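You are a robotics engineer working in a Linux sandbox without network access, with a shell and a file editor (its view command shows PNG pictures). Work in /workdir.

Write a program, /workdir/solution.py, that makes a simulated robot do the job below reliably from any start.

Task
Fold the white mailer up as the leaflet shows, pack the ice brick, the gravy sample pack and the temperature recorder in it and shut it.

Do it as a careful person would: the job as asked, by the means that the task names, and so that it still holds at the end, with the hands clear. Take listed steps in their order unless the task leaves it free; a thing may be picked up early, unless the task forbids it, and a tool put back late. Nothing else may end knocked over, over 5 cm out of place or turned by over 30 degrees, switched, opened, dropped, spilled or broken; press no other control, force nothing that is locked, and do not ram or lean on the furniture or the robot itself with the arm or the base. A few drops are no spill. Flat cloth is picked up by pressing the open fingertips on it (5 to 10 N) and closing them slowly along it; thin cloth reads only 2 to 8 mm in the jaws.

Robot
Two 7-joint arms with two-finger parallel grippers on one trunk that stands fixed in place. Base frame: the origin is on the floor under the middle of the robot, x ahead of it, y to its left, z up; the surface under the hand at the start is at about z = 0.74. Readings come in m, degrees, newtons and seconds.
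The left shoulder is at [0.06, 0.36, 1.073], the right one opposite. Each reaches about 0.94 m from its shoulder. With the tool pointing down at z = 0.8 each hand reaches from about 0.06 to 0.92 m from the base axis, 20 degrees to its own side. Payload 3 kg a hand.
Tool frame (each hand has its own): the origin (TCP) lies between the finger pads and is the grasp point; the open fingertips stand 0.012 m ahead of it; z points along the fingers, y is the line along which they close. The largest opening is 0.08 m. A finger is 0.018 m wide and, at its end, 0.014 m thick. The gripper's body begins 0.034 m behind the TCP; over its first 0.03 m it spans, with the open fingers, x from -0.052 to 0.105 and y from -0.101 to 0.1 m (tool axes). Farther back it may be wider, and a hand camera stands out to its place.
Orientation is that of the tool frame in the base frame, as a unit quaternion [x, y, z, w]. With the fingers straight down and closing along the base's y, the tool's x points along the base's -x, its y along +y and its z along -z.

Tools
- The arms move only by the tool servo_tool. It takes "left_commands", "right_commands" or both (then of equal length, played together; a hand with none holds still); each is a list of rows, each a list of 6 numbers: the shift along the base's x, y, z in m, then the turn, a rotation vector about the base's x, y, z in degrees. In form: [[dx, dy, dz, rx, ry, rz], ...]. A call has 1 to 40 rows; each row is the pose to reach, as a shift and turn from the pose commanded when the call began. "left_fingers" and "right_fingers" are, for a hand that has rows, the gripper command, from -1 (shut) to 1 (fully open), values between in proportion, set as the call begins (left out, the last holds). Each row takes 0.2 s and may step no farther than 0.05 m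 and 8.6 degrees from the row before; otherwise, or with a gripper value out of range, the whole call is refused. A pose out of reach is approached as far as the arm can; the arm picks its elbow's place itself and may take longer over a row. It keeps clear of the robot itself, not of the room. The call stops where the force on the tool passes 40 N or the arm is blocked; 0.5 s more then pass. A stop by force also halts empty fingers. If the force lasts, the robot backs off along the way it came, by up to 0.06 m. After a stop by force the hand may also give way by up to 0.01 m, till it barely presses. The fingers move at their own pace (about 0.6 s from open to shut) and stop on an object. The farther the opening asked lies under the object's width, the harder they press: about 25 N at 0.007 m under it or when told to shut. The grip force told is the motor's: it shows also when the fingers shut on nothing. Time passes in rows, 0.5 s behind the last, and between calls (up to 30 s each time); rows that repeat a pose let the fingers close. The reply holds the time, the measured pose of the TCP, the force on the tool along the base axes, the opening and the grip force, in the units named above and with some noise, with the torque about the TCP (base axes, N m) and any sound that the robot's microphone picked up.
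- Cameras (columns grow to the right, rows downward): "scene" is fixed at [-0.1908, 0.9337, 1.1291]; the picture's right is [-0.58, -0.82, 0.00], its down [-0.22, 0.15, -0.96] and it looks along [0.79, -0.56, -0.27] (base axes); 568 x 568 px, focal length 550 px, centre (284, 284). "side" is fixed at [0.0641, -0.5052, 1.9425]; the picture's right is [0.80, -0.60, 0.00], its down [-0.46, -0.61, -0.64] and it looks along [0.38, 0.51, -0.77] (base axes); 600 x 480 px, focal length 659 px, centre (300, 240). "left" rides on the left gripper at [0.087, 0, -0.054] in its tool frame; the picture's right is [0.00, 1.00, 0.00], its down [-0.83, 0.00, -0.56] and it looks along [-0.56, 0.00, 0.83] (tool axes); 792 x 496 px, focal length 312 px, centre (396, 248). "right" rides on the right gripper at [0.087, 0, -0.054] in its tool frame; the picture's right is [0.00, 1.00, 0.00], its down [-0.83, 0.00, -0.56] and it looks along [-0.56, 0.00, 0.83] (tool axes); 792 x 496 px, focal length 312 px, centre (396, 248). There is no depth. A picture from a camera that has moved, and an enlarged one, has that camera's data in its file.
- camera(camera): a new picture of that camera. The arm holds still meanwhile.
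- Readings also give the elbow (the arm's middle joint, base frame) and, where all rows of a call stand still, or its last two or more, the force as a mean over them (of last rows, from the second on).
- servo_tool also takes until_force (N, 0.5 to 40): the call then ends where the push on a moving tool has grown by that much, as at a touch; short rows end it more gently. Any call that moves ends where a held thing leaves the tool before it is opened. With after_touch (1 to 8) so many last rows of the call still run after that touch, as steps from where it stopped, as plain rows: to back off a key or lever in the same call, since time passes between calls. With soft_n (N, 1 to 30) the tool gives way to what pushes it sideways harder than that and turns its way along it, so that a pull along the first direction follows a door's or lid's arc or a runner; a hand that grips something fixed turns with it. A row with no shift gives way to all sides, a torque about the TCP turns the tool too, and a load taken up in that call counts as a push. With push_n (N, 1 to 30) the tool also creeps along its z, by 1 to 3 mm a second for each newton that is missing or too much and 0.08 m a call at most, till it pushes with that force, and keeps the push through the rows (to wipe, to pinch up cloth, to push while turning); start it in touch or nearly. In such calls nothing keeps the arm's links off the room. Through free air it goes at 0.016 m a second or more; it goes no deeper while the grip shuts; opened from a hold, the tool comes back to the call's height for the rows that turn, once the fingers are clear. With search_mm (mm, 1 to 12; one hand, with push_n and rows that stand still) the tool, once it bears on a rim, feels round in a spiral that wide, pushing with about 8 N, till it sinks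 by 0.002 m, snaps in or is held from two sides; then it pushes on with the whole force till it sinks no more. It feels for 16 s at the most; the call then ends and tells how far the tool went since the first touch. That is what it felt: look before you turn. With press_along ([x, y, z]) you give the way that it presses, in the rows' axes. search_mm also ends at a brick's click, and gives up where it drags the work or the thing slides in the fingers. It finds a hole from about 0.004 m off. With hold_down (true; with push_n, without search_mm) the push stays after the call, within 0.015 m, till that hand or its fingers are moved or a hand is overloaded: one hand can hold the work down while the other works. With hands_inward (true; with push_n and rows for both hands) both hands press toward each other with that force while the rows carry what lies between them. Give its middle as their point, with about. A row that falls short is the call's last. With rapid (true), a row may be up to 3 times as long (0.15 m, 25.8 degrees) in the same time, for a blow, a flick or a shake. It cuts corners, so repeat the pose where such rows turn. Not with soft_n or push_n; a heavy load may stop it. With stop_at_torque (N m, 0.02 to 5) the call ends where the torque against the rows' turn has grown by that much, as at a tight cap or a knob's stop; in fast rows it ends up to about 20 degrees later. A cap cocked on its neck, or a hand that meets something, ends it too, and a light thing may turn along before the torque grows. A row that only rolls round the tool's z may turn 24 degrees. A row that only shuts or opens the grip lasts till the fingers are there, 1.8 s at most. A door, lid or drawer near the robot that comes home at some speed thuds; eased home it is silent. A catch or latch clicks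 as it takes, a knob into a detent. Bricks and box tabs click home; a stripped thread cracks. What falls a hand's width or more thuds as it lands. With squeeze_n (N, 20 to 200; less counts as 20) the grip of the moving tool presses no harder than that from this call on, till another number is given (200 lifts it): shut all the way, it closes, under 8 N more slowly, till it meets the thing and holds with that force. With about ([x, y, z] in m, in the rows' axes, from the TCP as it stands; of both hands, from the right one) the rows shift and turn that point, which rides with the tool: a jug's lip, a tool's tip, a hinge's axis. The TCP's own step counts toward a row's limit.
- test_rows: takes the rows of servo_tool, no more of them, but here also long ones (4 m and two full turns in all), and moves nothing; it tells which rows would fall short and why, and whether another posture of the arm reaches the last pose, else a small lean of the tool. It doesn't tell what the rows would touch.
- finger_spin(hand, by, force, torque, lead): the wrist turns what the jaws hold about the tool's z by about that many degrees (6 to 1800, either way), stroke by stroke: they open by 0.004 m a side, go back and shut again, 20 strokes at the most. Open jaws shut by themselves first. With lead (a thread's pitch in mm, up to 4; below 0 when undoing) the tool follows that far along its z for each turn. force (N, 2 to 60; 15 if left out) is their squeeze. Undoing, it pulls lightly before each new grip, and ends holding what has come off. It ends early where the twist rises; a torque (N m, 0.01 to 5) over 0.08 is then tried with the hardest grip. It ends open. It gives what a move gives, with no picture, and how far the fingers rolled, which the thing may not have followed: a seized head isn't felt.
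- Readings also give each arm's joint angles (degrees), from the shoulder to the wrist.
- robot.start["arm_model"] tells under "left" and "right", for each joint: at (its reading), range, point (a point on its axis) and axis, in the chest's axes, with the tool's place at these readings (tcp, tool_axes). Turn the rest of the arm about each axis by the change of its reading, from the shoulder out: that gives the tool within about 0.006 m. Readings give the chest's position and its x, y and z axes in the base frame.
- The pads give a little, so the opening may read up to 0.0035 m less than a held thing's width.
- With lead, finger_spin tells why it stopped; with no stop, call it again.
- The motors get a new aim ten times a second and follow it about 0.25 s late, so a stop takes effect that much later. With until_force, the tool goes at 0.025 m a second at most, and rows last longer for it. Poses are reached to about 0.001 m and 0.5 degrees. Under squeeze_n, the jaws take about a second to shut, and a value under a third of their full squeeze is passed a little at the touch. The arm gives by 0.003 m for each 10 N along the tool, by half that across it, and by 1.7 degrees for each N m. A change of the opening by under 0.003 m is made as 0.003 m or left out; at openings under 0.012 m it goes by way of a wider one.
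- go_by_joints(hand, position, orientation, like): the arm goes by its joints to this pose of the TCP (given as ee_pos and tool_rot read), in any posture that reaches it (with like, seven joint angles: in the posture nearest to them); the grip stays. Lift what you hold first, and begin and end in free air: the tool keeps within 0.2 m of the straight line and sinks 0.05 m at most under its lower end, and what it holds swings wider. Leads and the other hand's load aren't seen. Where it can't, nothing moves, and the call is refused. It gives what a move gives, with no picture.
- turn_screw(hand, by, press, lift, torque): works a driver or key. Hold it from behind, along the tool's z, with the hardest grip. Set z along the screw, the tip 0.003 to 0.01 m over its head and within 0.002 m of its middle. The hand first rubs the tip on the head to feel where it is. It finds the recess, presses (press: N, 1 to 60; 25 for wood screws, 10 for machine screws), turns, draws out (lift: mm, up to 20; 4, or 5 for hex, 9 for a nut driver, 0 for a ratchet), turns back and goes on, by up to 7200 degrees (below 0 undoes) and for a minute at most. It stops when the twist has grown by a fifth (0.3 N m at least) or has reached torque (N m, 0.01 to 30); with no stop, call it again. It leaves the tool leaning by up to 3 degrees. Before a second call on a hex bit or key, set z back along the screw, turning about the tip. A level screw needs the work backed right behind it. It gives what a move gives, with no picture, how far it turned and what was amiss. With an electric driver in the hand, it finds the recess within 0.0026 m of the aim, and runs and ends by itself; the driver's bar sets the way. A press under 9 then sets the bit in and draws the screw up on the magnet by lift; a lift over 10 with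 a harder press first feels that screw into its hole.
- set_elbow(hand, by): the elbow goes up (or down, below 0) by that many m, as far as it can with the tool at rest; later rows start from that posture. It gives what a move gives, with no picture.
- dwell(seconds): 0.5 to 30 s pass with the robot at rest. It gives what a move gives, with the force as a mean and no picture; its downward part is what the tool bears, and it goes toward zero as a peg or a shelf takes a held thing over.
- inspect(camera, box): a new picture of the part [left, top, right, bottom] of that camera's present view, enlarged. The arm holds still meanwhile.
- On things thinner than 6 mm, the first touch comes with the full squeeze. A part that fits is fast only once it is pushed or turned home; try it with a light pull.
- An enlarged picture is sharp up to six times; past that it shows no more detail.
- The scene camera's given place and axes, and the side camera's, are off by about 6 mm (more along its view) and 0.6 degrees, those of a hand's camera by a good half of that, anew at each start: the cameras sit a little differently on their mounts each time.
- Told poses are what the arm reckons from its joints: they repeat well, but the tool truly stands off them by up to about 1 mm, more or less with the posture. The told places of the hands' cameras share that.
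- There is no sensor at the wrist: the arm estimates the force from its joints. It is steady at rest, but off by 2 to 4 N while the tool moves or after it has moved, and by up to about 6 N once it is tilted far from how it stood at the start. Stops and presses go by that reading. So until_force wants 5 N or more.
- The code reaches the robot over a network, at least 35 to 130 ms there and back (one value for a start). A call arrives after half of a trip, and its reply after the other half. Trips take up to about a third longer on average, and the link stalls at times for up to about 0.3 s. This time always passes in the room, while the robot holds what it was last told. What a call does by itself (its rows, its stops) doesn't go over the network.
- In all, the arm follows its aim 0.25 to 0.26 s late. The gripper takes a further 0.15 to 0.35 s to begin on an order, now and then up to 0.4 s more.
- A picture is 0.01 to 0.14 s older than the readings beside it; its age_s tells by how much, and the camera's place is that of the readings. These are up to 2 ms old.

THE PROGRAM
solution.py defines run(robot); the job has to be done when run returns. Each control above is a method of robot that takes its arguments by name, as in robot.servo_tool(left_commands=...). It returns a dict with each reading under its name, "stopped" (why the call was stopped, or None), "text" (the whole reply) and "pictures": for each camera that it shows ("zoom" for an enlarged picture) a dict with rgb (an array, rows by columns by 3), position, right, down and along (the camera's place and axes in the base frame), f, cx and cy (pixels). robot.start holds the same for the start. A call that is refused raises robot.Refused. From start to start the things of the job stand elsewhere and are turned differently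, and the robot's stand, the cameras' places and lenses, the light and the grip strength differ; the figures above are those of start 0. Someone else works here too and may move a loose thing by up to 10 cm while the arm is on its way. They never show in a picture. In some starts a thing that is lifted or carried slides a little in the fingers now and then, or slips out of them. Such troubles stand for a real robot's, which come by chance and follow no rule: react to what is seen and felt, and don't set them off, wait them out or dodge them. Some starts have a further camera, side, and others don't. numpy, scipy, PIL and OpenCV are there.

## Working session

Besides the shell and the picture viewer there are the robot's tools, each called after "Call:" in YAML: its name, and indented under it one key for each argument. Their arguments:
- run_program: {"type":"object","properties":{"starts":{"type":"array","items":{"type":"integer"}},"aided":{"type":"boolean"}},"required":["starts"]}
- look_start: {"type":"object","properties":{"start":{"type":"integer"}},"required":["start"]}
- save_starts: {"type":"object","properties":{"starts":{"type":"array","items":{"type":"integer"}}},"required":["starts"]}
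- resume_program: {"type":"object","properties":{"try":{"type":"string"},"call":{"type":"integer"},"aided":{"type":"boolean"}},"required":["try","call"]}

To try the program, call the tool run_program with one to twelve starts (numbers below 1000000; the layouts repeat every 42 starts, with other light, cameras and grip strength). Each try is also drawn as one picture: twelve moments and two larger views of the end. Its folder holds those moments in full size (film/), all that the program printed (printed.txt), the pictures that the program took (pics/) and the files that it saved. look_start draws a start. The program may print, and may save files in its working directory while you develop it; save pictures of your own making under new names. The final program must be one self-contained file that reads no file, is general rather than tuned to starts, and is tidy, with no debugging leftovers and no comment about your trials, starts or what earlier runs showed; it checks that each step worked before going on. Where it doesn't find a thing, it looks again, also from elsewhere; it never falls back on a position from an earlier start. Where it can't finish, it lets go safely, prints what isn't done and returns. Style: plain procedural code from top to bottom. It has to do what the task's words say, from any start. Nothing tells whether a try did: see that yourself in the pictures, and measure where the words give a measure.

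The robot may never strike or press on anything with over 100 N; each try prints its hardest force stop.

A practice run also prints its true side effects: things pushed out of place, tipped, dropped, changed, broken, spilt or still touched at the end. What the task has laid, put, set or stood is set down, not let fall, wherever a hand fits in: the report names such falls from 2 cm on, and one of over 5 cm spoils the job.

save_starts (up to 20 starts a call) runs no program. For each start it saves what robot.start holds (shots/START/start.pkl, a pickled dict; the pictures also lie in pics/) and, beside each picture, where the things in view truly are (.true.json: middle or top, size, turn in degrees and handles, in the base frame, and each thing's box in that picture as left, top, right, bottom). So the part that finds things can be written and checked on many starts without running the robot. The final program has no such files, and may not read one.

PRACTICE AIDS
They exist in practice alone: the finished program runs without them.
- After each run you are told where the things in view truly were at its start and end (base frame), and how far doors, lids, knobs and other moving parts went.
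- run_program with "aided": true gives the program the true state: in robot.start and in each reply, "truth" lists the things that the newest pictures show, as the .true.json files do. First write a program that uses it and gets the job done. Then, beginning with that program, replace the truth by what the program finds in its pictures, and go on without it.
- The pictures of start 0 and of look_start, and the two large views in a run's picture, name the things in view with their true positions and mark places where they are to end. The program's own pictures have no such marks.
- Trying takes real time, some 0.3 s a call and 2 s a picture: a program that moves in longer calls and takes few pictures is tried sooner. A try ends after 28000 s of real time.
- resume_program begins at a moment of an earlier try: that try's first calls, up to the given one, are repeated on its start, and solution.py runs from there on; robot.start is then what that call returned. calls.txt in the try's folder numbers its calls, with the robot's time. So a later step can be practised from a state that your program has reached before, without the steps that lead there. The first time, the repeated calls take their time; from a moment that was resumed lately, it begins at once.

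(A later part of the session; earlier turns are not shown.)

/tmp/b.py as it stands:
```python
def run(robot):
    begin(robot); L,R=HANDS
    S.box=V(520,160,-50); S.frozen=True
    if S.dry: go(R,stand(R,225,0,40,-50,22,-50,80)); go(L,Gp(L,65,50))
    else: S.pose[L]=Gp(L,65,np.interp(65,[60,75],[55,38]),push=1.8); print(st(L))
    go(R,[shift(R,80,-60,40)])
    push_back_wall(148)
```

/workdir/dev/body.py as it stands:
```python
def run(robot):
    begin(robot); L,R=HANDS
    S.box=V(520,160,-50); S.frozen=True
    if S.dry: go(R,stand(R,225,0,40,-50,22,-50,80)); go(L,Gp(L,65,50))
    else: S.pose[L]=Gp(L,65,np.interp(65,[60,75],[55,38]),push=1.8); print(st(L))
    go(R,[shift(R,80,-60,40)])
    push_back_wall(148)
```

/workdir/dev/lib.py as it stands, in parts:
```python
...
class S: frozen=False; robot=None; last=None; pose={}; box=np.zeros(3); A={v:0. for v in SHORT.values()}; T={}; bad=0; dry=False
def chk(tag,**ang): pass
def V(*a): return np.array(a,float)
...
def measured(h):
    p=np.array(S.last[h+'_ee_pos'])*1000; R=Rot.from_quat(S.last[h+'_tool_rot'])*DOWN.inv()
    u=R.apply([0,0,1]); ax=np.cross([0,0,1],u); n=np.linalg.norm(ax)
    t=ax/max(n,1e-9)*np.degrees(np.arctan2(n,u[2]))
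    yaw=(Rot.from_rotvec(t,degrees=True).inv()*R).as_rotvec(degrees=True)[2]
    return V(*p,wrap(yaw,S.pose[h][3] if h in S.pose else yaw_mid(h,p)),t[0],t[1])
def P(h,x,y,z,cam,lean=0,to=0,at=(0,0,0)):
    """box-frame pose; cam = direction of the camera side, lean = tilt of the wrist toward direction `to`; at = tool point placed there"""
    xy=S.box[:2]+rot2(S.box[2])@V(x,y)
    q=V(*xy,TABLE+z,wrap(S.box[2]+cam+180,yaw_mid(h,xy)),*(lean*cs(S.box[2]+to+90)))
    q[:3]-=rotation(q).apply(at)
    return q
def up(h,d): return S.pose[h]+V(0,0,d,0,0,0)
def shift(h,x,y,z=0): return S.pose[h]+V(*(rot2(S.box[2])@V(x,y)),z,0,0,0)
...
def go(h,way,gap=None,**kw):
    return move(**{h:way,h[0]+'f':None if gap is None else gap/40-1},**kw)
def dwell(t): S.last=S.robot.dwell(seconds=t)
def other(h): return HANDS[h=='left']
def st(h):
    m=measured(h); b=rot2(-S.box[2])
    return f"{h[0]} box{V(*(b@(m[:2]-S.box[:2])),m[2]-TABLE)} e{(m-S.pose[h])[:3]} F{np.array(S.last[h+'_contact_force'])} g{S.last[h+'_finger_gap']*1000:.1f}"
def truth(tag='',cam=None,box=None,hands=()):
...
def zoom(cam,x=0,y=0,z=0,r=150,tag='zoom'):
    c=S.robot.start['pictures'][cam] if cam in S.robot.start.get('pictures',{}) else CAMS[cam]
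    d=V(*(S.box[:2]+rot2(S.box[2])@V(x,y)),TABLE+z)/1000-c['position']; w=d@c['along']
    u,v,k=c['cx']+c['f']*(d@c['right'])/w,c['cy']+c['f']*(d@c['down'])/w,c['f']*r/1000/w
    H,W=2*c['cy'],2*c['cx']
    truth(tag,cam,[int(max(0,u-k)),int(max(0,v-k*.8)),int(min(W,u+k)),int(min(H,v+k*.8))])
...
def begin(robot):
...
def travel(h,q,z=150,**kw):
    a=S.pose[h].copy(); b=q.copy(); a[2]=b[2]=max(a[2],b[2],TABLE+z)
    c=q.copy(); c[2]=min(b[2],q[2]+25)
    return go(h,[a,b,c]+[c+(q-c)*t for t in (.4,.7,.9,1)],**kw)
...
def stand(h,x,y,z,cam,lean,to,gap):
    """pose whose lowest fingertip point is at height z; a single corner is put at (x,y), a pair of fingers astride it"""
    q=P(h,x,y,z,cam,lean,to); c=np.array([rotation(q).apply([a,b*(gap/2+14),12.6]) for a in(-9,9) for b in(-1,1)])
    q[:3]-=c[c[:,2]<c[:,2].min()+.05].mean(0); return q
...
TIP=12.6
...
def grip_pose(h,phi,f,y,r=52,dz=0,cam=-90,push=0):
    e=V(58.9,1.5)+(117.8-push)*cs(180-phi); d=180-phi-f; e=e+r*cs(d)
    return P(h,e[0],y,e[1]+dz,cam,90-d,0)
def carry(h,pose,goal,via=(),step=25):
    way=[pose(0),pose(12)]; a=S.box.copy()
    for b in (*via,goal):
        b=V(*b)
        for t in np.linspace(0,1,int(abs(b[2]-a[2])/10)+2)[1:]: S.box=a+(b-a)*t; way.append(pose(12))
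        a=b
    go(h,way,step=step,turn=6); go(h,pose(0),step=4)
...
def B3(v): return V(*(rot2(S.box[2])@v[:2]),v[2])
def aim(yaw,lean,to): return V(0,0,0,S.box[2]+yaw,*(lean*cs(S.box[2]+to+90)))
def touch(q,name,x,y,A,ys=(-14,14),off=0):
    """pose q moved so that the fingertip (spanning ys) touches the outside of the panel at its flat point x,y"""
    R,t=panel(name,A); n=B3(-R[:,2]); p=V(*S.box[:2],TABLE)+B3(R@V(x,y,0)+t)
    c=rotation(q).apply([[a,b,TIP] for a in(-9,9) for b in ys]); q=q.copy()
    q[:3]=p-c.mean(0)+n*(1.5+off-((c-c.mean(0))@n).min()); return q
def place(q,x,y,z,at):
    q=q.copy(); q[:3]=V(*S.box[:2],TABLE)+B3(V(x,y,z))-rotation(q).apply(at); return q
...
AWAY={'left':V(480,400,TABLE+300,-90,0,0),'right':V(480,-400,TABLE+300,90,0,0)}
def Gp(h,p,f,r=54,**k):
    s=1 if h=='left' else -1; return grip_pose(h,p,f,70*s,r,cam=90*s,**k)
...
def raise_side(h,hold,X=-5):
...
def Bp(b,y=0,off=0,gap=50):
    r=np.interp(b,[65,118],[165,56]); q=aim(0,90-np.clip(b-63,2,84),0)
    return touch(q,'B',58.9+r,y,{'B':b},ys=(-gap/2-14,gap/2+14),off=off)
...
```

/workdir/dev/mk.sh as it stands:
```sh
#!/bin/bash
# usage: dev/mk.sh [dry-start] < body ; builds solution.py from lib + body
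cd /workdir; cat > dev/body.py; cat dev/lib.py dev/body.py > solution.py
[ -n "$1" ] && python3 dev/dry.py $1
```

```bash
cd /workdir; cat $(ls -d runs/*|tail -1)/log.txt
```

```text
[begin]  M(542,131,55) th-50 tilt63 F=52 B=62
l box[ 32.   69.4 156.4] e[-0.6 -0.3  0.6] F[ 1.9 -1.2  1.5] g2.5
[down]  d(1,-1,2) th-50 tilt1 F=87 lid=-3 B=18
[free]  M(526,132,21) th-65 tilt19 F=60 lid=-2 B=24
[90]  d(-5,0,2) th-66 tilt0 lid=4 B=86 r box[ 76.6  39.8 120.9] e[ 0.2 -0.9  0.1] F[-1.6  1.2  0.7] g49.9
[120]  d(-5,0,1) th-66 tilt0 B=114 F=60 r box[43.1 40.3 65.3] e[ 0.4 -0.3  1.9] F[ 1.8 -0.3  3.4] g49.9
[138]  d(-5,0,2) th-66 tilt0 B=134 F=60 r box[25.4 40.1 55.8] e[ 0.6 -1.   0.5] F[ 1.8 -1.3  2.7] g50.1
[143]  d(-5,0,1) th-66 tilt0 B=137 LBe=-3 F=60 RBe=-3 r box[23.  40.3 53.4] e[0.3 0.1 2.6] F[-1.3  1.3  6. ] g49.9
[148]  d(-5,0,1) th-66 tilt0 B=140 LBe=-7 F=60 RBe=-7 r box[20.8 40.4 50.6] e[0.  0.9 4.3] F[-4.3  0.4  8.8] g49.7
[153]  d(-5,0,1) th-66 tilt0 B=142 LBe=-13 F=60 RBe=-13 r box[19.7 40.7 48.2] e[0.4 0.7 6.4] F[-1.5  0.8 11. ] g49.7
[158]  d(-5,0,1) th-66 tilt0 B=145 LBe=-19 F=60 RBe=-19 r box[17.9 40.7 45.9] e[0.2 1.2 8.6] F[-3.3  1.6 15.3] g49.7
[163]  d(-5,0,1) th-66 tilt0 B=148 LBe=-27 F=60 RBe=-27 r box[16.1 40.8 43.5] e[ 0.1  1.7 10.7] F[-4.5 -0.1 17.3] g49.7
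[held]  d(-5,0,1) th-66 tilt0 B=152 LBe=-46 F=60 RBe=-46
[rest]  d(-5,0,2) th-66 tilt0 LBe=-24 B=92 F=60
[rest]  d(-6,-2,1) th-66 tilt0 LBe=-24 B=91 RBe=-24
```

```bash
cd /workdir
cat >> dev/lib.py <<'EOF'
def swing_ear(h,wall,top=95,lean=74,z=44):
    k=1 if h=='left' else -1; name='LR'[k<0]+wall+'e'; sx=1 if wall=='B' else -1; d=90*k-12*k*sx; q=aim(d,lean,d)
    def T(a,off=0):
        A={**S.A,name:a}
        a,b=(touch(q,name,sx*x,k*(95+38),A,off=off) for x in(90,110))
        return a+(b-a)*(TABLE+z+TIP*np.cos(np.radians(lean))-a[2])/(b[2]-a[2])
    out=V(*B3(V(0,k*50,5)),0,0,0); a0=min(0,S.A[name])
    go(h,[T(a0,14)+out,T(a0,14)],gap=0,step=25); chk('pre'+name)
    go(h,[T(b) for b in np.linspace(a0,top,10)],step=10,hold=5); chk(name,**{name:top}); truth(name)
    go(h,[T(b) for b in np.linspace(top,50,4)]+[T(50)+out],step=15); S.A[name]=50
def set_ears(h,top=150,wait=15,lean=74,z=42,g=56):
    k=1 if h=='left' else -1; n='LR'[k<0]; q=aim(90*k,lean,90*k)
    E=lambda u: place(q,0,k*u,z,(0,0,TIP)); deep=95-(58.9-g/2-14)/np.tan(np.radians(180-top))+1.5/np.sin(np.radians(top))+2.5
    go(h,[E(160)],gap=g,step=25,hold=2); go(h,E(deep),step=7,hold=1); chk('ears',**{n+'Fe':top,n+'Be':top}); truth('ears',h,hands=[h])
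    dwell(wait); go(h,E(170),step=15); truth('ears rest',h)
def repinch(h,f=78):
    travel(h,Gp(h,0,f,r=95),gap=70,z=170); go(h,Gp(h,0,f-8,dz=0),step=12); go(h,Gp(h,0,f,dz=0),gap=0,hold=5); truth('pinch',hands=[h])
EOF
dev/mk.sh 3 <<'EOF'
def run(robot):
    begin(robot); L,R=HANDS
    if S.dry: S.box=V(522,137,-66); S.A.update(B=91,F=60,RBe=-24); go(L,stand(L,0,205,130,90,15,90,80)); go(R,Bp(75,40,70))
    go(R,[up(R,100),AWAY[R]])
    repinch(L)
    carry(L,lambda z:Gp(L,0,88,dz=z*.6+.7),(530,110,0)); S.frozen=True; S.A['F']=88; zoom('side',0,0,40,200,'carried')
    hold=Gp(L,0,88,dz=.7)
    go(R,[place(aim(-90,74,-90),0,-260,160,(0,0,TIP)),place(aim(-90,74,-90),0,-220,60,(0,0,TIP))])
    swing_ear(R,'B'); swing_ear(R,'F'); set_ears(R)
    go(R,[shift(R,0,-60,90),place(aim(0,38,-90),-5,-262,100,(0,-40,TIP))],gap=80)
    raise_side(R,hold)
EOF
```

```text
  chk RBe right tip1/RBe:1
  chk RFe right tip-1/RFe:2
  chk ears right tip1/RBe:1 tip-1/RFe:3
  chk 90 right tip-1/Ri:0
!! repinch(L) {'left j6': (4, 'row 3 [ -27.   30.   36.  141.    5.    4. -157.]')}
!! carry(L,lambda z:Gp(L,0,88,dz=z*.6+.7),(530,110,0) {'left j6': (13, 'row 1 [ 30.  18.  -5. 148.   3.  13. -68.]')}
!! swing_ear(R,'B'); swing_ear(R,'F'); set_ears(R) {'right table': (8, 'aux')}
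!! raise_side(R,hold) {'left j6': (10, 'row 3 [ 17.  17.   7. 149.  15.  10. -81.]')}
dry done 27 calls
```

```bash
cd /workdir; python3 - <<'EOF'
s=open('dev/lib.py').read()
s=s.replace("travel(h,Gp(h,0,f,r=95),gap=70,z=170); go(h,Gp(h,0,f-8,dz=0),step=12);","travel(h,Gp(h,0,f,r=95)+V(*B3(V(-5,0,0)),0,0,0),gap=80,z=170); go(h,Gp(h,0,f,dz=0),step=12);")
s=s.replace("def repinch(h,f=78)","def repinch(h,f=80)")
open('dev/lib.py','w').write(s)
EOF
cp dev/body.py /tmp/b.py; dev/mk.sh < /tmp/b.py; tail -2 runs/060_start3/calls.txt
```

```text
71 194.4 s dwell
72 194.4 s inspect
```

Call:
resume_program:
  try: "060_start3"
  call: 72
  aided: true

```text
start 3: the program ran to its end; ended at 285 s after 33 calls; force stops 0; side effects: sample box front is still touched; picture: runs/061_start3/film.png
truly, at the start (base frame, m): white mailer middle [0.541, 0.143, 0.741], turned -26.0 degrees; ice brick middle [0.419, -0.265, 0.748], turned 35.0 degrees; white mailer inside top [0.543, 0.146, 0.743], turned -26.0 degrees; gravy sample pack middle [0.68, -0.27, 0.748], turned -150.0 degrees; temperature recorder middle [0.562, -0.197, 0.748], turned 64.0 degrees; white mailer right back ear middle [0.691, 0.173, 0.741], turned to 0.0 degrees (shut 90.0, open 0.0); white mailer back wall middle [0.582, 0.227, 0.741], turned to -0.0 degrees (shut 90.0, open 0.0); white mailer right lid wing middle [0.723, 0.261, 0.741], turned to 0.0 degrees (shut 90.0, open 0.0); white mailer right outer wall middle [0.661, 0.085, 0.741], turned to -0.0 degrees (shut 90.0, open 0.0); white mailer lid middle [0.622, 0.31, 0.741], turned to -0.0 degrees (shut 90.0, open 0.0); white mailer right wall top middle [0.695, 0.069, 0.741], turned to 0.0 degrees (shut 90.0, open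 0.0); white mailer right inner wall middle [0.729, 0.052, 0.741], turned to 0.0 degrees (shut 90.0, open 0.0); white mailer right front ear middle [0.61, 0.007, 0.741], turned to -0.0 degrees (shut 90.0, open 0.0); white mailer left back ear middle [0.472, 0.279, 0.741], turned to 0.0 degrees (shut 90.0, open 0.0); white mailer front wall middle [0.501, 0.059, 0.741], turned to 0.0 degrees (shut 90.0, open 0.0); white mailer tuck flap middle [0.66, 0.389, 0.741], turned to -0.0 degrees (shut 90.0, open 0.0)
truly, at the end (base frame, m): white mailer middle [0.531, 0.112, 0.742], turned -90.0 degrees; ice brick middle [0.419, -0.265, 0.748], turned 35.0 degrees; white mailer inside top [0.535, 0.112, 0.743], turned -90.0 degrees; gravy sample pack middle [0.672, -0.219, 0.748], turned -150.0 degrees; temperature recorder middle [0.562, -0.197, 0.748], turned 64.0 degrees; white mailer left front ear middle [0.47, 0.233, 0.775], turned to 0.1 degrees (shut 90.0, open 0.0); white mailer front wall middle [0.47, 0.112, 0.776], turned to 87.5 degrees (shut 90.0, open 0.0); white mailer right inner wall middle [0.531, -0.044, 0.833], turned to 1.4 degrees (shut 90.0, open 0.0); white mailer left outer wall middle [0.531, 0.245, 0.742], turned to 0.5 degrees (shut 90.0, open 0.0); white mailer left wall top middle [0.531, 0.283, 0.742], turned to 1.1 degrees (shut 90.0, open 0.0); white mailer right wall top middle [0.531, -0.033, 0.797], turned to 22.6 degrees (shut 90.0, open 0.0); white mailer right lid wing middle [0.609, -0.001, 0.867], turned to 0.8 degrees (shut 90.0, open 0.0); white mailer back wall middle [0.595, 0.112, 0.776], turned to 81.2 degrees (shut 90.0, open 0.0); white mailer left back ear middle [0.605, 0.231, 0.773], turned to -23.4 degrees (shut 90.0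, open 0.0); white mailer left lid wing middle [0.609, 0.225, 0.867], turned to 0.2 degrees (shut 90.0, open 0.0); white mailer left inner wall middle [0.53, 0.32, 0.743], turned to 0.1 degrees (shut 90.0, open 0.0)
truly, parts that move: white mailer right back ear turns from 90 (shut) to 0 (open) degrees: 0 at the start, -45.7 to 135.2 on the way, 90 at the end; white mailer back wall turns from 90 (shut) to 0 (open) degrees: -0 at the start, -0 to 152.4 on the way, 81.2 at the end; white mailer right lid wing turns from 90 (shut) to 0 (open) degrees: 0 at the start, 0 to 0.9 on the way, 0.8 at the end; white mailer right outer wall turns from 90 (shut) to 0 (open) degrees: -0 at the start, -0.4 to 90.3 on the way, 90.3 at the end; white mailer lid turns from 90 (shut) to 0 (open) degrees: -0 at the start, -2.9 to 3.6 on the way, 0.4 at the end; white mailer right wall top turns from 90 (shut) to 0 (open) degrees: 0 at the start, 0 to 44.1 on the way, 22.6 at the end; white mailer right inner wall turns from 90 (shut) to 0 (open) degrees: 0 at the start, 0 to 12.2 on the way, 1.4 at the end; white mailer right front ear turns from 90 (shut) to 0 (open) degrees: -0 at the start, -0 to 142.4 on the way, 84.9 at the end
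```

```bash
cd /workdir; cat $(ls -d runs/*|tail -1)/log.txt; tail -1 $(ls -d runs/*|tail -1)/calls.txt
```

```text
[begin]  M(522,137,1) th-66 tilt0 LBe=-24 B=91 RBe=-24 F=60
[pinch]  M(524,137,1) th-66 tilt0 F=79 B=86 LBe=-24 l box[-69.3  68.4  57.8] e[0.1 0.3 3.1] F[-2.   0.5  9. ] g2.8
[carried]  d(0,2,2) th0 tilt0 F=88 B=86 LBe=-24
[RBe]  d(-1,2,2) th0 tilt0 RBe=78 F=88 B=92 LBe=-23
[RFe]  d(2,3,2) th1 tilt0 RFe=82 RBe=40 F=88 B=90 LBe=-23
[ears]  d(2,4,2) th1 tilt0 RFe=142 RBe=134 F=88 B=89 r box[ -0.2 -86.2  46.2] e[-0.2 -2.9  0.7] F[-2.  -2.7  1.5] g55.4
[ears rest]  d(0,2,1) th0 tilt0 F=88 RBe=80 RFe=85 B=82 LBe=-23
[tilted]  d(1,4,9) th0 tilt3 F=87 Lo=2 B=82 LBe=-23 RFe=85 RBe=80
[under]  d(1,7,6) th0 tilt2 Ri=2 Rt=2 F=88 Ro=3 Lo=2 RFe=85 RBe=80 B=82 LBe=-23 r box[  -5.  -199.2   50.7] e[ 0.  -2.   1.1] F[-0.4  0.1 -0.1] g79.8
[28]  d(1,3,1) th0 tilt0 Ri=9 Rt=10 F=88 Ro=21 RFe=85 RBe=80 B=82 LBe=-23
[60]  d(2,3,1) th1 tilt0 Ri=7 F=88 Rt=8 Ro=52 RFe=85 RBe=81 B=82 LBe=-23
[90]  d(1,3,2) th1 tilt0 Ri=6 F=88 Rt=7 Ro=83 RFe=89 RBe=88 r box[ -5.1 -76.9 158.5] e[-0.1 -0.9  0.4] F[-1.4  0.   1.3] g79.6
[bent]  d(1,3,1) th0 tilt0 Ri=12 F=88 Rt=43 Ro=90 RFe=90 RBe=90 r box[ -5.3 -41.2 142.4] e[-0.3 -0.3  1.9] F[1.1 0.4 1.9] g79.1
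[rest]  d(1,2,2) th0 tilt0 F=88 Rt=23 B=81 LBe=-23
105 284.7 s camera
```

```bash
cd /workdir; cat >> dev/lib.py <<'EOF'
def nudge(h,top=91):
    k=1 if h=='left' else -1; q=aim(90*k,74,90*k)
    N=lambda b,y=72: touch(q,'tuck',280,y*k,{'B':b})
    go(h,N(70,160),gap=0,step=30); go(h,N(70),step=25)
    go(h,[N(b) for b in np.linspace(70,top,6)],step=15,hold=3); go(h,[N(b) for b in np.linspace(top,80,5)]+[N(78,160)],step=10); truth('nudged',h)
def roll_side(h,X=-5,g=46):
    k=1 if h=='left' else -1; n='LR'[k<0]
    O=lambda lean,z,g,u=100.3: place(aim(0,lean,90*k),X,k*u,z,(0,k*g/2,TIP))
    go(h,[O(52,150,g,260),O(52,90,g,250),O(52,46,g,225)],gap=g,step=25); chk('pre',**{n+'o':45,n+'t':20,n+'i':20})
    go(h,[O(52,z,g,u) for u,z in((170,46),(135,50),(115,54),(100.3,56))],step=10,hold=1); truth('up',h,hands=[h])
    for lean,z in((40,55),(28,52),(15,43),(0,34)):
        if not go(h,O(lean,z,g),step=5,turn=4,hold=1): return
        truth(f'z{z}',h,hands=[h])
    for gg in (34,24,16,12):
        if not go(h,O(0,32,gg),gap=gg,step=2,hold=3): return
        truth(f'g{gg}',h,hands=[h])
    go(h,O(0,31,10),gap=0,hold=5); truth('shut',h,hands=[h])
    go(h,S.pose[h],hold=10,push_n=20); truth('push',h,hands=[h])
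    go(h,S.pose[h],gap=12,hold=10,push_n=20); truth('push12',h,hands=[h])
    go(h,S.pose[h],gap=9.5,hold=10,push_n=20); truth('push9.5',h,hands=[h])
    go(h,S.pose[h],gap=50,hold=4); truth('open',h); go(h,up(h,70),step=15); truth('off',h)
EOF
dev/mk.sh <<'EOF'
def run(robot):
    begin(robot); L,R=HANDS; S.frozen=True; S.box=V(531,112,0)
    nudge(R); roll_side(R)
EOF
```

```text
(no output)
```

Call:
resume_program:
  try: "061_start3"
  call: 105
  aided: true

```text
start 3: the program ran to its end; ended at 334 s after 38 calls; force stops 0; side effects: sample box front is still touched; picture: runs/062_start3/film.png
truly, at the start (base frame, m): white mailer middle [0.541, 0.143, 0.741], turned -26.0 degrees; ice brick middle [0.419, -0.265, 0.748], turned 35.0 degrees; white mailer inside top [0.543, 0.146, 0.743], turned -26.0 degrees; gravy sample pack middle [0.68, -0.27, 0.748], turned -150.0 degrees; temperature recorder middle [0.562, -0.197, 0.748], turned 64.0 degrees; white mailer right back ear middle [0.691, 0.173, 0.741], turned to 0.0 degrees (shut 90.0, open 0.0); white mailer back wall middle [0.582, 0.227, 0.741], turned to -0.0 degrees (shut 90.0, open 0.0); white mailer right lid wing middle [0.723, 0.261, 0.741], turned to 0.0 degrees (shut 90.0, open 0.0); white mailer right outer wall middle [0.661, 0.085, 0.741], turned to -0.0 degrees (shut 90.0, open 0.0); white mailer lid middle [0.622, 0.31, 0.741], turned to -0.0 degrees (shut 90.0, open 0.0); white mailer right wall top middle [0.695, 0.069, 0.741], turned to 0.0 degrees (shut 90.0, open 0.0); white mailer right inner wall middle [0.729, 0.052, 0.741], turned to 0.0 degrees (shut 90.0, open 0.0); white mailer right front ear middle [0.61, 0.007, 0.741], turned to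 -0.0 degrees (shut 90.0, open 0.0); white mailer left back ear middle [0.472, 0.279, 0.741], turned to 0.0 degrees (shut 90.0, open 0.0); white mailer front wall middle [0.501, 0.059, 0.741], turned to 0.0 degrees (shut 90.0, open 0.0); white mailer tuck flap middle [0.66, 0.389, 0.741], turned to -0.0 degrees (shut 90.0, open 0.0)
truly, at the end (base frame, m): white mailer middle [0.53, 0.111, 0.742], turned -90.0 degrees; ice brick middle [0.419, -0.265, 0.748], turned 35.0 degrees; white mailer inside top [0.534, 0.111, 0.743], turned -90.0 degrees; gravy sample pack middle [0.672, -0.219, 0.748], turned -150.0 degrees; temperature recorder middle [0.562, -0.197, 0.748], turned 64.0 degrees; white mailer right wall top middle [0.53, 0.016, 0.811], turned to 88.7 degrees (shut 90.0, open 0.0); white mailer left front ear middle [0.47, 0.233, 0.775], turned to 0.1 degrees (shut 90.0, open 0.0); white mailer right inner wall middle [0.53, 0.02, 0.777], turned to 90.7 degrees (shut 90.0, open 0.0); white mailer right outer wall middle [0.53, 0.013, 0.776], turned to 89.6 degrees (shut 90.0, open 0.0); white mailer right front ear middle [0.496, 0.016, 0.776], turned to 89.5 degrees (shut 90.0, open 0.0); white mailer front wall middle [0.47, 0.111, 0.776], turned to 87.7 degrees (shut 90.0, open 0.0); white mailer right lid wing middle [0.593, -0.002, 0.868], turned to 0.8 degrees (shut 90.0, open 0.0); white mailer left outer wall middle [0.531, 0.244, 0.742], turned to 0.4 degrees (shut 90.0, open 0.0); white mailer lid middle [0.594, 0.111, 0.868], turned to 0.4 degrees (shut 90.0, open 0.0); white mailer back wall middle [0.591, 0.111, 0.776], turned to 88.0 degrees (shut 90.0, open 0.0); white mailer left wall top middle [0.531, 0.282, 0.742], turned to 1.0 degrees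 (shut 90.0, open 0.0)
truly, parts that move: white mailer right back ear turns from 90 (shut) to 0 (open) degrees: 0 at the start, -23.5 to 135.2 on the way, 89.5 at the end; white mailer back wall turns from 90 (shut) to 0 (open) degrees: -0 at the start, -0 to 92.4 on the way, 88 at the end; white mailer right lid wing turns from 90 (shut) to 0 (open) degrees: 0 at the start, 0 to 0.9 on the way, 0.8 at the end; white mailer right outer wall turns from 90 (shut) to 0 (open) degrees: -0 at the start, -0.4 to 90.4 on the way, 89.6 at the end; white mailer lid turns from 90 (shut) to 0 (open) degrees: -0 at the start, -0 to 1.4 on the way, 0.4 at the end; white mailer right wall top turns from 90 (shut) to 0 (open) degrees: 0 at the start, 0 to 99.5 on the way, 88.7 at the end; white mailer right inner wall turns from 90 (shut) to 0 (open) degrees: 0 at the start, 0 to 108.4 on the way, 90.7 at the end; white mailer right front ear turns from 90 (shut) to 0 (open) degrees: -0 at the start, -0 to 142.4 on the way, 89.5 at the end
```

```bash
cd /workdir; cat $(ls -d runs/*|tail -1)/log.txt; tail -1 $(ls -d runs/*|tail -1)/calls.txt
```

```text
[begin]  M(531,112,2) th0 tilt0 F=88 Rt=23 B=81 LBe=-23
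[nudged]  d(0,-1,2) th0 tilt0 F=88 B=90 LBe=-23 RFe=85
[up]  d(0,1,2) th0 tilt0 Rt=42 Ri=8 Ro=90 RFe=90 RBe=90 F=87 B=89 r box[ -5.  -96.9  83.1] e[ 0.  -0.8  1.2] F[-0.9 -0.3  0.4] g46.0
[z55]  d(0,1,1) th0 tilt0 Rt=58 Ri=10 Ro=90 RFe=90 RBe=90 F=87 B=89 r box[ -4.9 -90.8  80.7] e[ 0.1 -0.   1.3] F[0.2 0.7 3.3] g46.2
[z52]  d(0,1,1) th0 tilt0 Rt=77 Ri=9 Ro=90 RFe=90 RBe=90 F=87 B=89 r box[ -4.7 -86.2  75.4] e[ 0.3 -0.3  1.5] F[-1.4 -1.1  2.2] g46.2
[z43]  d(0,1,1) th0 tilt0 Rt=100 Ri=14 Ro=90 RFe=90 RBe=90 F=87 B=89 r box[ -4.5 -81.6  62.3] e[ 0.5 -0.3  1.2] F[-1.7  0.1  2. ] g46.2
[z34]  d(0,0,1) th0 tilt0 Ri=35 Ro=90 Rt=100 RFe=90 RBe=90 F=88 B=89 r box[ -4.8 -77.   47.9] e[0.2 0.3 1.3] F[1.4 2.4 3.1] g46.2
[g34]  d(0,0,1) th0 tilt0 Ri=48 Ro=90 Rt=99 RFe=90 RBe=90 F=88 B=89 r box[ -5.1 -82.9  45.8] e[-0.1  0.4  1.2] F[1.2 2.  2.1] g35.2
[g24]  d(0,-1,1) th0 tilt0 Ri=61 Ro=90 Rt=99 RFe=90 RBe=90 F=88 B=89 r box[ -5.  -87.7  44.9] e[0.  0.6 0.3] F[-1.6  4.4  0.2] g22.8
[g16]  d(0,-1,1) th0 tilt0 Ri=75 Ro=89 Rt=90 RFe=89 RBe=90 F=87 B=89 r box[ -4.9 -91.1  46.1] e[0.1 1.2 1.5] F[-1.2  2.3  1.9] g19.1
[g12]  d(0,-2,1) th0 tilt0 Ri=89 Ro=89 Rt=80 RFe=89 RBe=90 F=87 B=89 r box[ -5.  -93.1  47. ] e[0.  1.2 2.4] F[-0.8  2.1  3.2] g16.3
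[shut]  d(0,-1,1) th0 tilt0 Ri=108 Ro=90 Rt=72 RFe=90 RBe=90 F=87 B=87 r box[ -4.6 -95.1  47.4] e[0.4 0.2 3.8] F[-2.4  2.9  6.1] g9.2
[push]  d(0,-1,1) th0 tilt0 Ri=108 Ro=90 Rt=72 RFe=90 RBe=90 F=87 B=87 r box[ -4.3 -94.7  47.3] e[0.7 0.6 3.7] F[-7.  -1.4 21.2] g9.2
  text: ['heard: click, click']
[push12]  d(0,-1,1) th0 tilt0 Ri=91 Ro=90 RFe=90 Rt=89 RBe=90 F=87 B=87 r box[ -4.4 -94.1  37.8] e[ 0.6  1.2 -5.8] F[-3.8 -2.3 18.7] g12.2
[push9.5]  d(0,-1,1) th0 tilt0 Ri=91 Ro=90 RFe=90 Rt=90 RBe=90 F=87 B=87 r box[ -4.3 -94.1  37.8] e[ 0.7  1.2 -5.8] F[-5.6 -1.  20.3] g10.1
[open]  d(0,-1,2) th0 tilt0 Ri=91 Ro=90 RFe=90 Rt=89 RBe=90 F=88 B=88
[off]  d(-1,-1,2) th0 tilt0 Rt=89 Ri=91 Ro=90 RFe=90 F=88 RBe=90 B=88
143 333.9 s camera
```

```bash
cd /workdir
python3 - <<'EOF'
s=open('/workdir/dev/lib.py').read()
i=s.rindex("    for lean,z in((40,55),(28,52),(15,43),(0,34)):")
s=s[:i]+'''    go(h,[O(lean,z,g) for lean,z in((40,55),(28,52),(15,43),(0,35))],step=5,turn=4,hold=1); truth('z',h,hands=[h])
    for gg in (34,24,16):
        go(h,O(0,34,gg),gap=gg,step=2,hold=3); truth(f'g{gg}',h,hands=[h])
    go(h,O(0,32,10),gap=0,hold=5); truth('shut',h,hands=[h])
    for i in range(6):
        go(h,S.pose[h],gap=0,hold=15,push_n=12); truth('push',h,hands=[h])
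        go(h,S.pose[h],gap=12,hold=10,push_n=20); c='click' in S.last['text']; truth('push12',h,hands=[h])
        if c: break
    go(h,S.pose[h],gap=50,hold=4); truth('open',h); go(h,up(h,70),step=15); truth('off',h)
'''
open('/workdir/dev/lib.py','w').write(s)
EOF
dev/mk.sh <<'EOF'
def run(robot):
    begin(robot); L,R=HANDS; S.frozen=True; S.box=V(531,112,0)
    roll_side(R)
EOF
```

```text
(no output)
```

Call:
resume_program:
  try: "061_start3"
  call: 105
  aided: true

```text
start 3: the program ran to its end; ended at 327 s after 31 calls; force stops 0; side effects: sample box front is still touched; picture: runs/063_start3/film.png
truly, at the start (base frame, m): white mailer middle [0.541, 0.143, 0.741], turned -26.0 degrees; ice brick middle [0.419, -0.265, 0.748], turned 35.0 degrees; white mailer inside top [0.543, 0.146, 0.743], turned -26.0 degrees; gravy sample pack middle [0.68, -0.27, 0.748], turned -150.0 degrees; temperature recorder middle [0.562, -0.197, 0.748], turned 64.0 degrees; white mailer right back ear middle [0.691, 0.173, 0.741], turned to 0.0 degrees (shut 90.0, open 0.0); white mailer back wall middle [0.582, 0.227, 0.741], turned to -0.0 degrees (shut 90.0, open 0.0); white mailer right lid wing middle [0.723, 0.261, 0.741], turned to 0.0 degrees (shut 90.0, open 0.0); white mailer right outer wall middle [0.661, 0.085, 0.741], turned to -0.0 degrees (shut 90.0, open 0.0); white mailer lid middle [0.622, 0.31, 0.741], turned to -0.0 degrees (shut 90.0, open 0.0); white mailer right wall top middle [0.695, 0.069, 0.741], turned to 0.0 degrees (shut 90.0, open 0.0); white mailer right inner wall middle [0.729, 0.052, 0.741], turned to 0.0 degrees (shut 90.0, open 0.0); white mailer right front ear middle [0.61, 0.007, 0.741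], turned to -0.0 degrees (shut 90.0, open 0.0); white mailer left back ear middle [0.472, 0.279, 0.741], turned to 0.0 degrees (shut 90.0, open 0.0); white mailer front wall middle [0.501, 0.059, 0.741], turned to 0.0 degrees (shut 90.0, open 0.0); white mailer tuck flap middle [0.66, 0.389, 0.741], turned to -0.0 degrees (shut 90.0, open 0.0)
truly, at the end (base frame, m): white mailer middle [0.531, 0.113, 0.742], turned -90.0 degrees; ice brick middle [0.419, -0.265, 0.748], turned 35.0 degrees; white mailer inside top [0.535, 0.113, 0.743], turned -90.0 degrees; gravy sample pack middle [0.672, -0.219, 0.748], turned -150.0 degrees; temperature recorder middle [0.562, -0.197, 0.748], turned 64.0 degrees; white mailer right wall top middle [0.531, 0.017, 0.811], turned to 88.1 degrees (shut 90.0, open 0.0); white mailer left front ear middle [0.47, 0.234, 0.775], turned to 0.1 degrees (shut 90.0, open 0.0); white mailer right inner wall middle [0.531, 0.021, 0.777], turned to 91.3 degrees (shut 90.0, open 0.0); white mailer right outer wall middle [0.531, 0.014, 0.776], turned to 89.6 degrees (shut 90.0, open 0.0); white mailer right front ear middle [0.498, 0.017, 0.776], turned to 89.5 degrees (shut 90.0, open 0.0); white mailer front wall middle [0.471, 0.112, 0.776], turned to 87.9 degrees (shut 90.0, open 0.0); white mailer right back ear middle [0.565, 0.018, 0.776], turned to 89.5 degrees (shut 90.0, open 0.0); white mailer right lid wing middle [0.594, 0.0, 0.868], turned to 0.8 degrees (shut 90.0, open 0.0); white mailer left outer wall middle [0.53, 0.246, 0.742], turned to 0.3 degrees (shut 90.0, open 0.0); white mailer lid middle [0.594, 0.113, 0.868], turned to 0.1 degrees (shut 90.0, open 0.0); white mailer left wall top middle [0.53, 0.283, 0.742],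 turned to 1.0 degrees (shut 90.0, open 0.0)
truly, parts that move: white mailer right back ear turns from 90 (shut) to 0 (open) degrees: 0 at the start, 0 to 90.3 on the way, 89.5 at the end; white mailer back wall turns from 90 (shut) to 0 (open) degrees: -0 at the start, -0 to 88 on the way, 88 at the end; white mailer right lid wing turns from 90 (shut) to 0 (open) degrees: 0 at the start, 0 to 0.8 on the way, 0.8 at the end; white mailer right outer wall turns from 90 (shut) to 0 (open) degrees: -0 at the start, -0 to 90.4 on the way, 89.6 at the end; white mailer lid turns from 90 (shut) to 0 (open) degrees: -0 at the start, -0 to 0.4 on the way, 0.1 at the end; white mailer right wall top turns from 90 (shut) to 0 (open) degrees: 0 at the start, 0 to 88.7 on the way, 88.1 at the end; white mailer right inner wall turns from 90 (shut) to 0 (open) degrees: 0 at the start, 0 to 110.4 on the way, 91.3 at the end; white mailer right front ear turns from 90 (shut) to 0 (open) degrees: -0 at the start, -0 to 90.1 on the way, 89.5 at the end
```

```bash
cd /workdir; cat $(ls -d runs/*|tail -1)/log.txt; tail -1 $(ls -d runs/*|tail -1)/calls.txt
```

```text
[begin]  M(531,112,2) th0 tilt0 F=88 Rt=23 B=81 LBe=-23
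[up]  d(0,0,2) th0 tilt0 Rt=43 Ri=8 Ro=90 RFe=90 RBe=90 F=87 B=81 r box[ -4.7 -96.7  82.8] e[ 0.3 -0.6  0.9] F[-0.4 -2.4  1.2] g45.3
[z]  d(0,1,1) th0 tilt0 Ri=60 Ro=88 Rt=77 RFe=89 RBe=89 F=87 B=82 r box[ -5.3 -77.4  48. ] e[-0.3 -0.1  0.4] F[-1.2  1.6  2.5] g45.8
  stopped: stopped in row 5 (right hand): the held thing left the tool; the commanded  of 7 l box[-61.3  68.1  58.2] e[0.  0.4 0. ] F[-1.1  0.1  0.9] g2.8 r box[ -5.1 -82.7  47.4] e[-0.1  0.6  0.8] F[ 0.8  2.1 -0.2] g34.0
[g34]  d(1,0,2) th0 tilt0 Ri=66 Ro=88 Rt=82 RFe=89 RBe=89 F=87 B=83 r box[ -5.1 -82.7  47.4] e[0. 0. 0.] F[ 0.8  2.1 -0.2] g34.0
[g24]  d(1,0,2) th0 tilt0 Ri=77 Ro=89 Rt=83 RFe=89 RBe=89 F=87 B=83 r box[ -5.2 -88.   46.9] e[-0.2  0.3  0.3] F[-0.3  3.9  1.3] g24.4
[g16]  d(0,0,2) th0 tilt0 Ri=86 Ro=89 Rt=82 RFe=89 RBe=89 F=87 B=83 r box[ -5.3 -91.2  46.6] e[-0.3  1.1 -0. ] F[-1.5  3.1  0.6] g17.7
[shut]  d(1,0,2) th0 tilt0 Ri=110 Ro=90 Rt=70 RFe=90 RBe=90 F=87 B=83 r box[ -4.5 -93.9  46.8] e[0.5 1.4 2.2] F[-2.2  2.4  2.9] g9.0
[push]  d(1,0,2) th0 tilt0 Ri=110 Ro=90 Rt=70 RFe=90 RBe=90 F=87 B=83 r box[ -4.4 -93.8  46.8] e[0.6 1.5 2.2] F[-4.2  0.  13. ] g9.0
[push12]  d(1,0,1) th0 tilt0 Ri=107 Ro=90 RFe=90 Rt=69 RBe=90 F=87 B=83 r box[ -4.  -92.3  40. ] e[ 1.   3.  -4.6] F[-4.7  1.1 20.5] g12.4
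[push]  d(1,0,2) th0 tilt0 Ri=110 Ro=90 RFe=90 Rt=71 RBe=90 F=87 B=83 r box[ -3.9 -93.9  40.2] e[ 1.1  1.4 -4.4] F[-2.3  3.  11.7] g9.0
[push12]  d(1,0,1) th0 tilt0 Ri=109 Ro=90 RFe=90 Rt=70 RBe=90 F=87 B=83 r box[ -3.8 -93.7  40. ] e[ 1.2  1.6 -4.6] F[-5.7 -0.7 19.9] g12.0
[push]  d(1,0,2) th0 tilt0 Ri=109 Ro=90 RFe=90 Rt=71 RBe=90 F=87 B=83 r box[ -3.9 -93.9  40.1] e[ 1.1  1.4 -4.5] F[ 0.3  4.2 10.9] g9.0
  text: ['heard: click, click']
[push12]  d(1,0,2) th0 tilt0 Ri=92 Ro=90 RFe=90 Rt=89 RBe=90 F=87 B=88 r box[ -4.3 -93.   38.1] e[ 0.7  2.3 -6.5] F[-4.8  0.9 18.4] g12.0
[open]  d(0,1,2) th0 tilt0 Ri=91 Ro=90 RFe=90 Rt=88 RBe=90 F=88 B=88
[off]  d(0,1,2) th0 tilt0 Rt=88 Ri=91 Ro=90 RFe=90 F=88 RBe=90
136 326.8 s camera
```

```bash
cd /workdir
python3 - <<'EOF'
s=open('/workdir/dev/lib.py').read()
i=s.rindex("    go(h,O(0,32,10),gap=0,hold=5); truth('shut',h,hands=[h])")
s=s[:i]+'''    go(h,O(0,32,10),gap=0,hold=5); truth('shut',h,hands=[h])
    for i in range(8):
        if S.last[h+'_finger_gap']<.0098 or S.dry: break
        dwell(5); truth('creep',h,hands=[h])
    if not S.dry: m=measured(h); q=S.pose[h].copy(); q[:2]+=(m-q)[:2]*1.5; go(h,q)
    q=S.pose[h].copy(); q[2]=TABLE+44
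    for gg in (9.5,9.0,10,9.3,9.7,0,12,9.5):
        go(h,q,gap=gg,hold=4); go(h,q+V(0,0,-11,0,0,0),step=1.5,hold=3); c='click' in S.last['text']; truth(f'g{gg}',h,hands=[h])
        if c or S.dry: break
    go(h,q,gap=50,hold=4); truth('open',h); go(h,up(h,70),step=15); truth('off',h)
GR={'left':54,'right':54}
def Gp(h,p,f,r=None,**k):
    s=1 if h=='left' else -1; return grip_pose(h,p,f,70*s,r or GR[h],cam=90*s,**k)
def seat(h):
    go(h,Gp(h,0,88,dz=0)); go(h,Gp(h,0,88,dz=-2),step=.7,hold=3); print('seat',st(h))
    if not S.dry: GR[h]=measured(h)[2]-TABLE-1.5
    go(h,Gp(h,0,88,dz=.7))
def hand_over(h):
    o=other(h); travel(h,Gp(h,0,88,r=100),gap=40,z=130); go(h,Gp(h,0,88),step=12); go(h,S.pose[h],gap=0,hold=5); truth('pinch',hands=[h])
    go(o,S.pose[o],gap=40,hold=4); go(o,up(o,110),step=25); seat(h)
def do_side(h):
    k=1 if h=='left' else -1; o=other(h); side=lambda u,z: place(aim(90*k,74,90*k),0,k*u,z,(0,0,TIP))
    go(h,[side(260,160),side(220,60)])
    swing_ear(h,'B'); swing_ear(h,'F'); set_ears(h,top=155)
    go(h,[shift(h,0,60*k,90),place(aim(0,38,90*k),-5,262*k,100,(0,40*k,TIP))],gap=80)
    raise_side(h,Gp(o,0,88,dz=.7)); roll_side(h)
'''
open('/workdir/dev/lib.py','w').write(s)
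EOF
for y in 0 -50; do dev/mk.sh 3 <<EOF
def run(robot):
    begin(robot); L,R=HANDS; S.frozen=True; S.box=V(531,113,0)
    if S.dry: S.A.update(B=88,F=88,LBe=-24,Ro=90,Rt=90,Ri=90,RBe=90,RFe=90); go(L,Gp(L,0,88),gap=0); go(R,P(R,-5,-95,110,180))
    hand_over(R); go(L,AWAY[L])
    carry(R,lambda z:Gp(R,0,88,dz=z*.6+.7),(530,$y,0)); zoom('side',0,0,40,200,'carried')
    do_side(L)
EOF
done
```

```text
  chk LBe left tip-1/LBe:2
  chk LFe left tip1/LFe:2
  chk ears left tip-1/LBe:2 tip1/LFe:2 body/Lw:1 body2/Lw:1
  chk t right fin-1/Rt:3 fin-1/Ri:3
  chk 90 left tip1/Li:1
!! if S.dry: S.A.update(B=88,F=88,LBe=-24,Ro=90,Rt=90 {'left j6': (14, 'row 11 [ 10.  18.  10. 147. -17.  14. -54.]')}
!! hand_over(R); go(L,AWAY[L]) {'arm': (11, 'pilot/handL row 3/18'), 'hand': (12, 'body2/wrist row 3/18'), 'left j6': (14, 'row 0 [ 10.  18.  10. 147. -17.  14. -54.]')}
!! swing_ear(h,'B'); swing_ear(h,'F'); set_ears(h,top {'left table': (8, 'aux')}
!! raise_side(h,Gp(o,0,88,dz=.7)); roll_side(h) {'right j6': (15, 'row 3 [  2.  25.  27. 139. -27.  15. -38.]'), 'arm': (8, 'j6/l7 row 14/15'), 'hand': (10, 'body2/wrist row 14/15')}
dry done 43 calls
  chk LBe left tip-1/LBe:2
  chk LFe left tip1/LFe:2
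  chk ears left tip-1/LBe:2 tip1/LFe:2 body/Lw:1 body2/Lw:1
  chk t right fin-1/Rt:3 fin-1/Ri:3
  chk 90 left tip1/Li:1
!! if S.dry: S.A.update(B=88,F=88,LBe=-24,Ro=90,Rt=90 {'left j6': (14, 'row 11 [ 10.  18.  10. 147. -17.  14. -54.]')}
!! hand_over(R); go(L,AWAY[L]) {'arm': (11, 'pilot/handL row 3/18'), 'hand': (12, 'body2/wrist row 3/18'), 'left j6': (14, 'row 0 [ 10.  18.  10. 147. -17.  14. -54.]')}
!! carry(R,lambda z:Gp(R,0,88,dz=z*.6+.7),(530,-50,0) {'right j6': (19, 'row 1 [  3.  22.  23. 141. -30.  19. -37.]')}
!! swing_ear(h,'B'); swing_ear(h,'F'); set_ears(h,top {'left table': (8, 'aux')}
!! raise_side(h,Gp(o,0,88,dz=.7)); roll_side(h) {'right j6': (13, 'row 3 [ -5.  23.  28. 144. -26.  13. -44.]'), 'hand': (10, 'body2/wrist row 14/15')}
dry done 43 calls
```

```bash
cd /workdir; sed -i "s/set_ears(h,top=155)/set_ears(h,top=148)/; s/    o=other(h); travel(h,Gp(h,0,88,r=100),gap=40,z=130)/    o=other(h); k=1 if h=='left' else -1; go(h,shift(h,0,60*k,20)); go(h,Gp(h,0,88,r=130)+V(*B3(V(0,80*k,0)),0,0,0)); travel(h,Gp(h,0,88,r=100),gap=40,z=130)/" dev/lib.py; dev/mk.sh <<EOF
def run(robot):
    begin(robot); L,R=HANDS; S.frozen=True; S.box=V(531,113,0)
    hand_over(R); go(L,AWAY[L])
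    carry(R,lambda z:Gp(R,0,88,dz=z*.6+.7),(545,-30,0)); zoom('side',0,0,40,200,'carried')
    do_side(L)
EOF
```

```text
(no output)
```

Call:
resume_program:
  try: "063_start3"
  call: 136
  aided: true

```text
start 3: the program ran to its end; ended at 451 s after 63 calls; force stops 1, the hardest at 40 N; side effects: sample box front is still touched; picture: runs/064_start3/film.png
truly, at the start (base frame, m): white mailer middle [0.541, 0.143, 0.741], turned -26.0 degrees; ice brick middle [0.419, -0.265, 0.748], turned 35.0 degrees; white mailer inside top [0.543, 0.146, 0.743], turned -26.0 degrees; gravy sample pack middle [0.68, -0.27, 0.748], turned -150.0 degrees; temperature recorder middle [0.562, -0.197, 0.748], turned 64.0 degrees; white mailer right back ear middle [0.691, 0.173, 0.741], turned to 0.0 degrees (shut 90.0, open 0.0); white mailer back wall middle [0.582, 0.227, 0.741], turned to -0.0 degrees (shut 90.0, open 0.0); white mailer right lid wing middle [0.723, 0.261, 0.741], turned to 0.0 degrees (shut 90.0, open 0.0); white mailer right outer wall middle [0.661, 0.085, 0.741], turned to -0.0 degrees (shut 90.0, open 0.0); white mailer lid middle [0.622, 0.31, 0.741], turned to -0.0 degrees (shut 90.0, open 0.0); white mailer right wall top middle [0.695, 0.069, 0.741], turned to 0.0 degrees (shut 90.0, open 0.0); white mailer right inner wall middle [0.729, 0.052, 0.741], turned to 0.0 degrees (shut 90.0, open 0.0); white mailer right front ear middle [0.61, 0.007, 0.741], turned to -0.0 degrees (shut 90.0, open 0.0); white mailer left back ear middle [0.472, 0.279, 0.741], turned to 0.0 degrees (shut 90.0, open 0.0); white mailer front wall middle [0.501, 0.059, 0.741], turned to 0.0 degrees (shut 90.0, open 0.0); white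 mailer tuck flap middle [0.66, 0.389, 0.741], turned to -0.0 degrees (shut 90.0, open 0.0)
truly, at the end (base frame, m): white mailer middle [0.546, -0.03, 0.742], turned -90.0 degrees; ice brick middle [0.419, -0.265, 0.748], turned 35.0 degrees; white mailer inside top [0.55, -0.03, 0.744], turned -90.0 degrees; temperature recorder middle [0.562, -0.197, 0.748], turned 64.0 degrees; white mailer right front ear middle [0.512, -0.125, 0.776], turned to 89.5 degrees (shut 90.0, open 0.0); white mailer left wall top middle [0.545, 0.065, 0.812], turned to 80.3 degrees (shut 90.0, open 0.0); white mailer right inner wall middle [0.545, -0.122, 0.778], turned to 91.8 degrees (shut 90.0, open 0.0); white mailer right wall top middle [0.545, -0.126, 0.812], turned to 87.6 degrees (shut 90.0, open 0.0); white mailer left lid wing middle [0.605, 0.083, 0.869], turned to 0.2 degrees (shut 90.0, open 0.0); white mailer right outer wall middle [0.545, -0.129, 0.777], turned to 89.6 degrees (shut 90.0, open 0.0); white mailer front wall middle [0.486, -0.03, 0.776], turned to 88.5 degrees (shut 90.0, open 0.0); white mailer left inner wall middle [0.545, 0.061, 0.778], turned to 99.0 degrees (shut 90.0, open 0.0); white mailer left outer wall middle [0.545, 0.068, 0.777], turned to 89.7 degrees (shut 90.0, open 0.0); white mailer left front ear middle [0.512, 0.065, 0.776], turned to 89.5 degrees (shut 90.0, open 0.0); white mailer left back ear middle [0.578, 0.065, 0.776], turned to 89.5 degrees (shut 90.0, open 0.0); white mailer right back ear middle [0.579, -0.125, 0.776], turned to 89.5 degrees (shut 90.0, open 0.0)
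truly, parts that move: white mailer right back ear turns from 90 (shut) to 0 (open) degrees: 0 at the start, 0 to 90.3 on the way, 89.5 at the end; white mailer back wall turns from 90 (shut) to 0 (open) degrees: -0 at the start, -0 to 89.9 on the way, 89.2 at the end; white mailer right lid wing turns from 90 (shut) to 0 (open) degrees: 0 at the start, 0 to 0.8 on the way, 0.7 at the end; white mailer right outer wall turns from 90 (shut) to 0 (open) degrees: -0 at the start, -0 to 90.4 on the way, 89.6 at the end; white mailer lid turns from 90 (shut) to 0 (open) degrees: -0 at the start, -0 to 0.1 on the way, 0.1 at the end; white mailer right wall top turns from 90 (shut) to 0 (open) degrees: 0 at the start, 0 to 88.7 on the way, 87.6 at the end; white mailer right inner wall turns from 90 (shut) to 0 (open) degrees: 0 at the start, 0 to 110.4 on the way, 91.8 at the end; white mailer right front ear turns from 90 (shut) to 0 (open) degrees: -0 at the start, -0 to 90.1 on the way, 89.5 at the end
```

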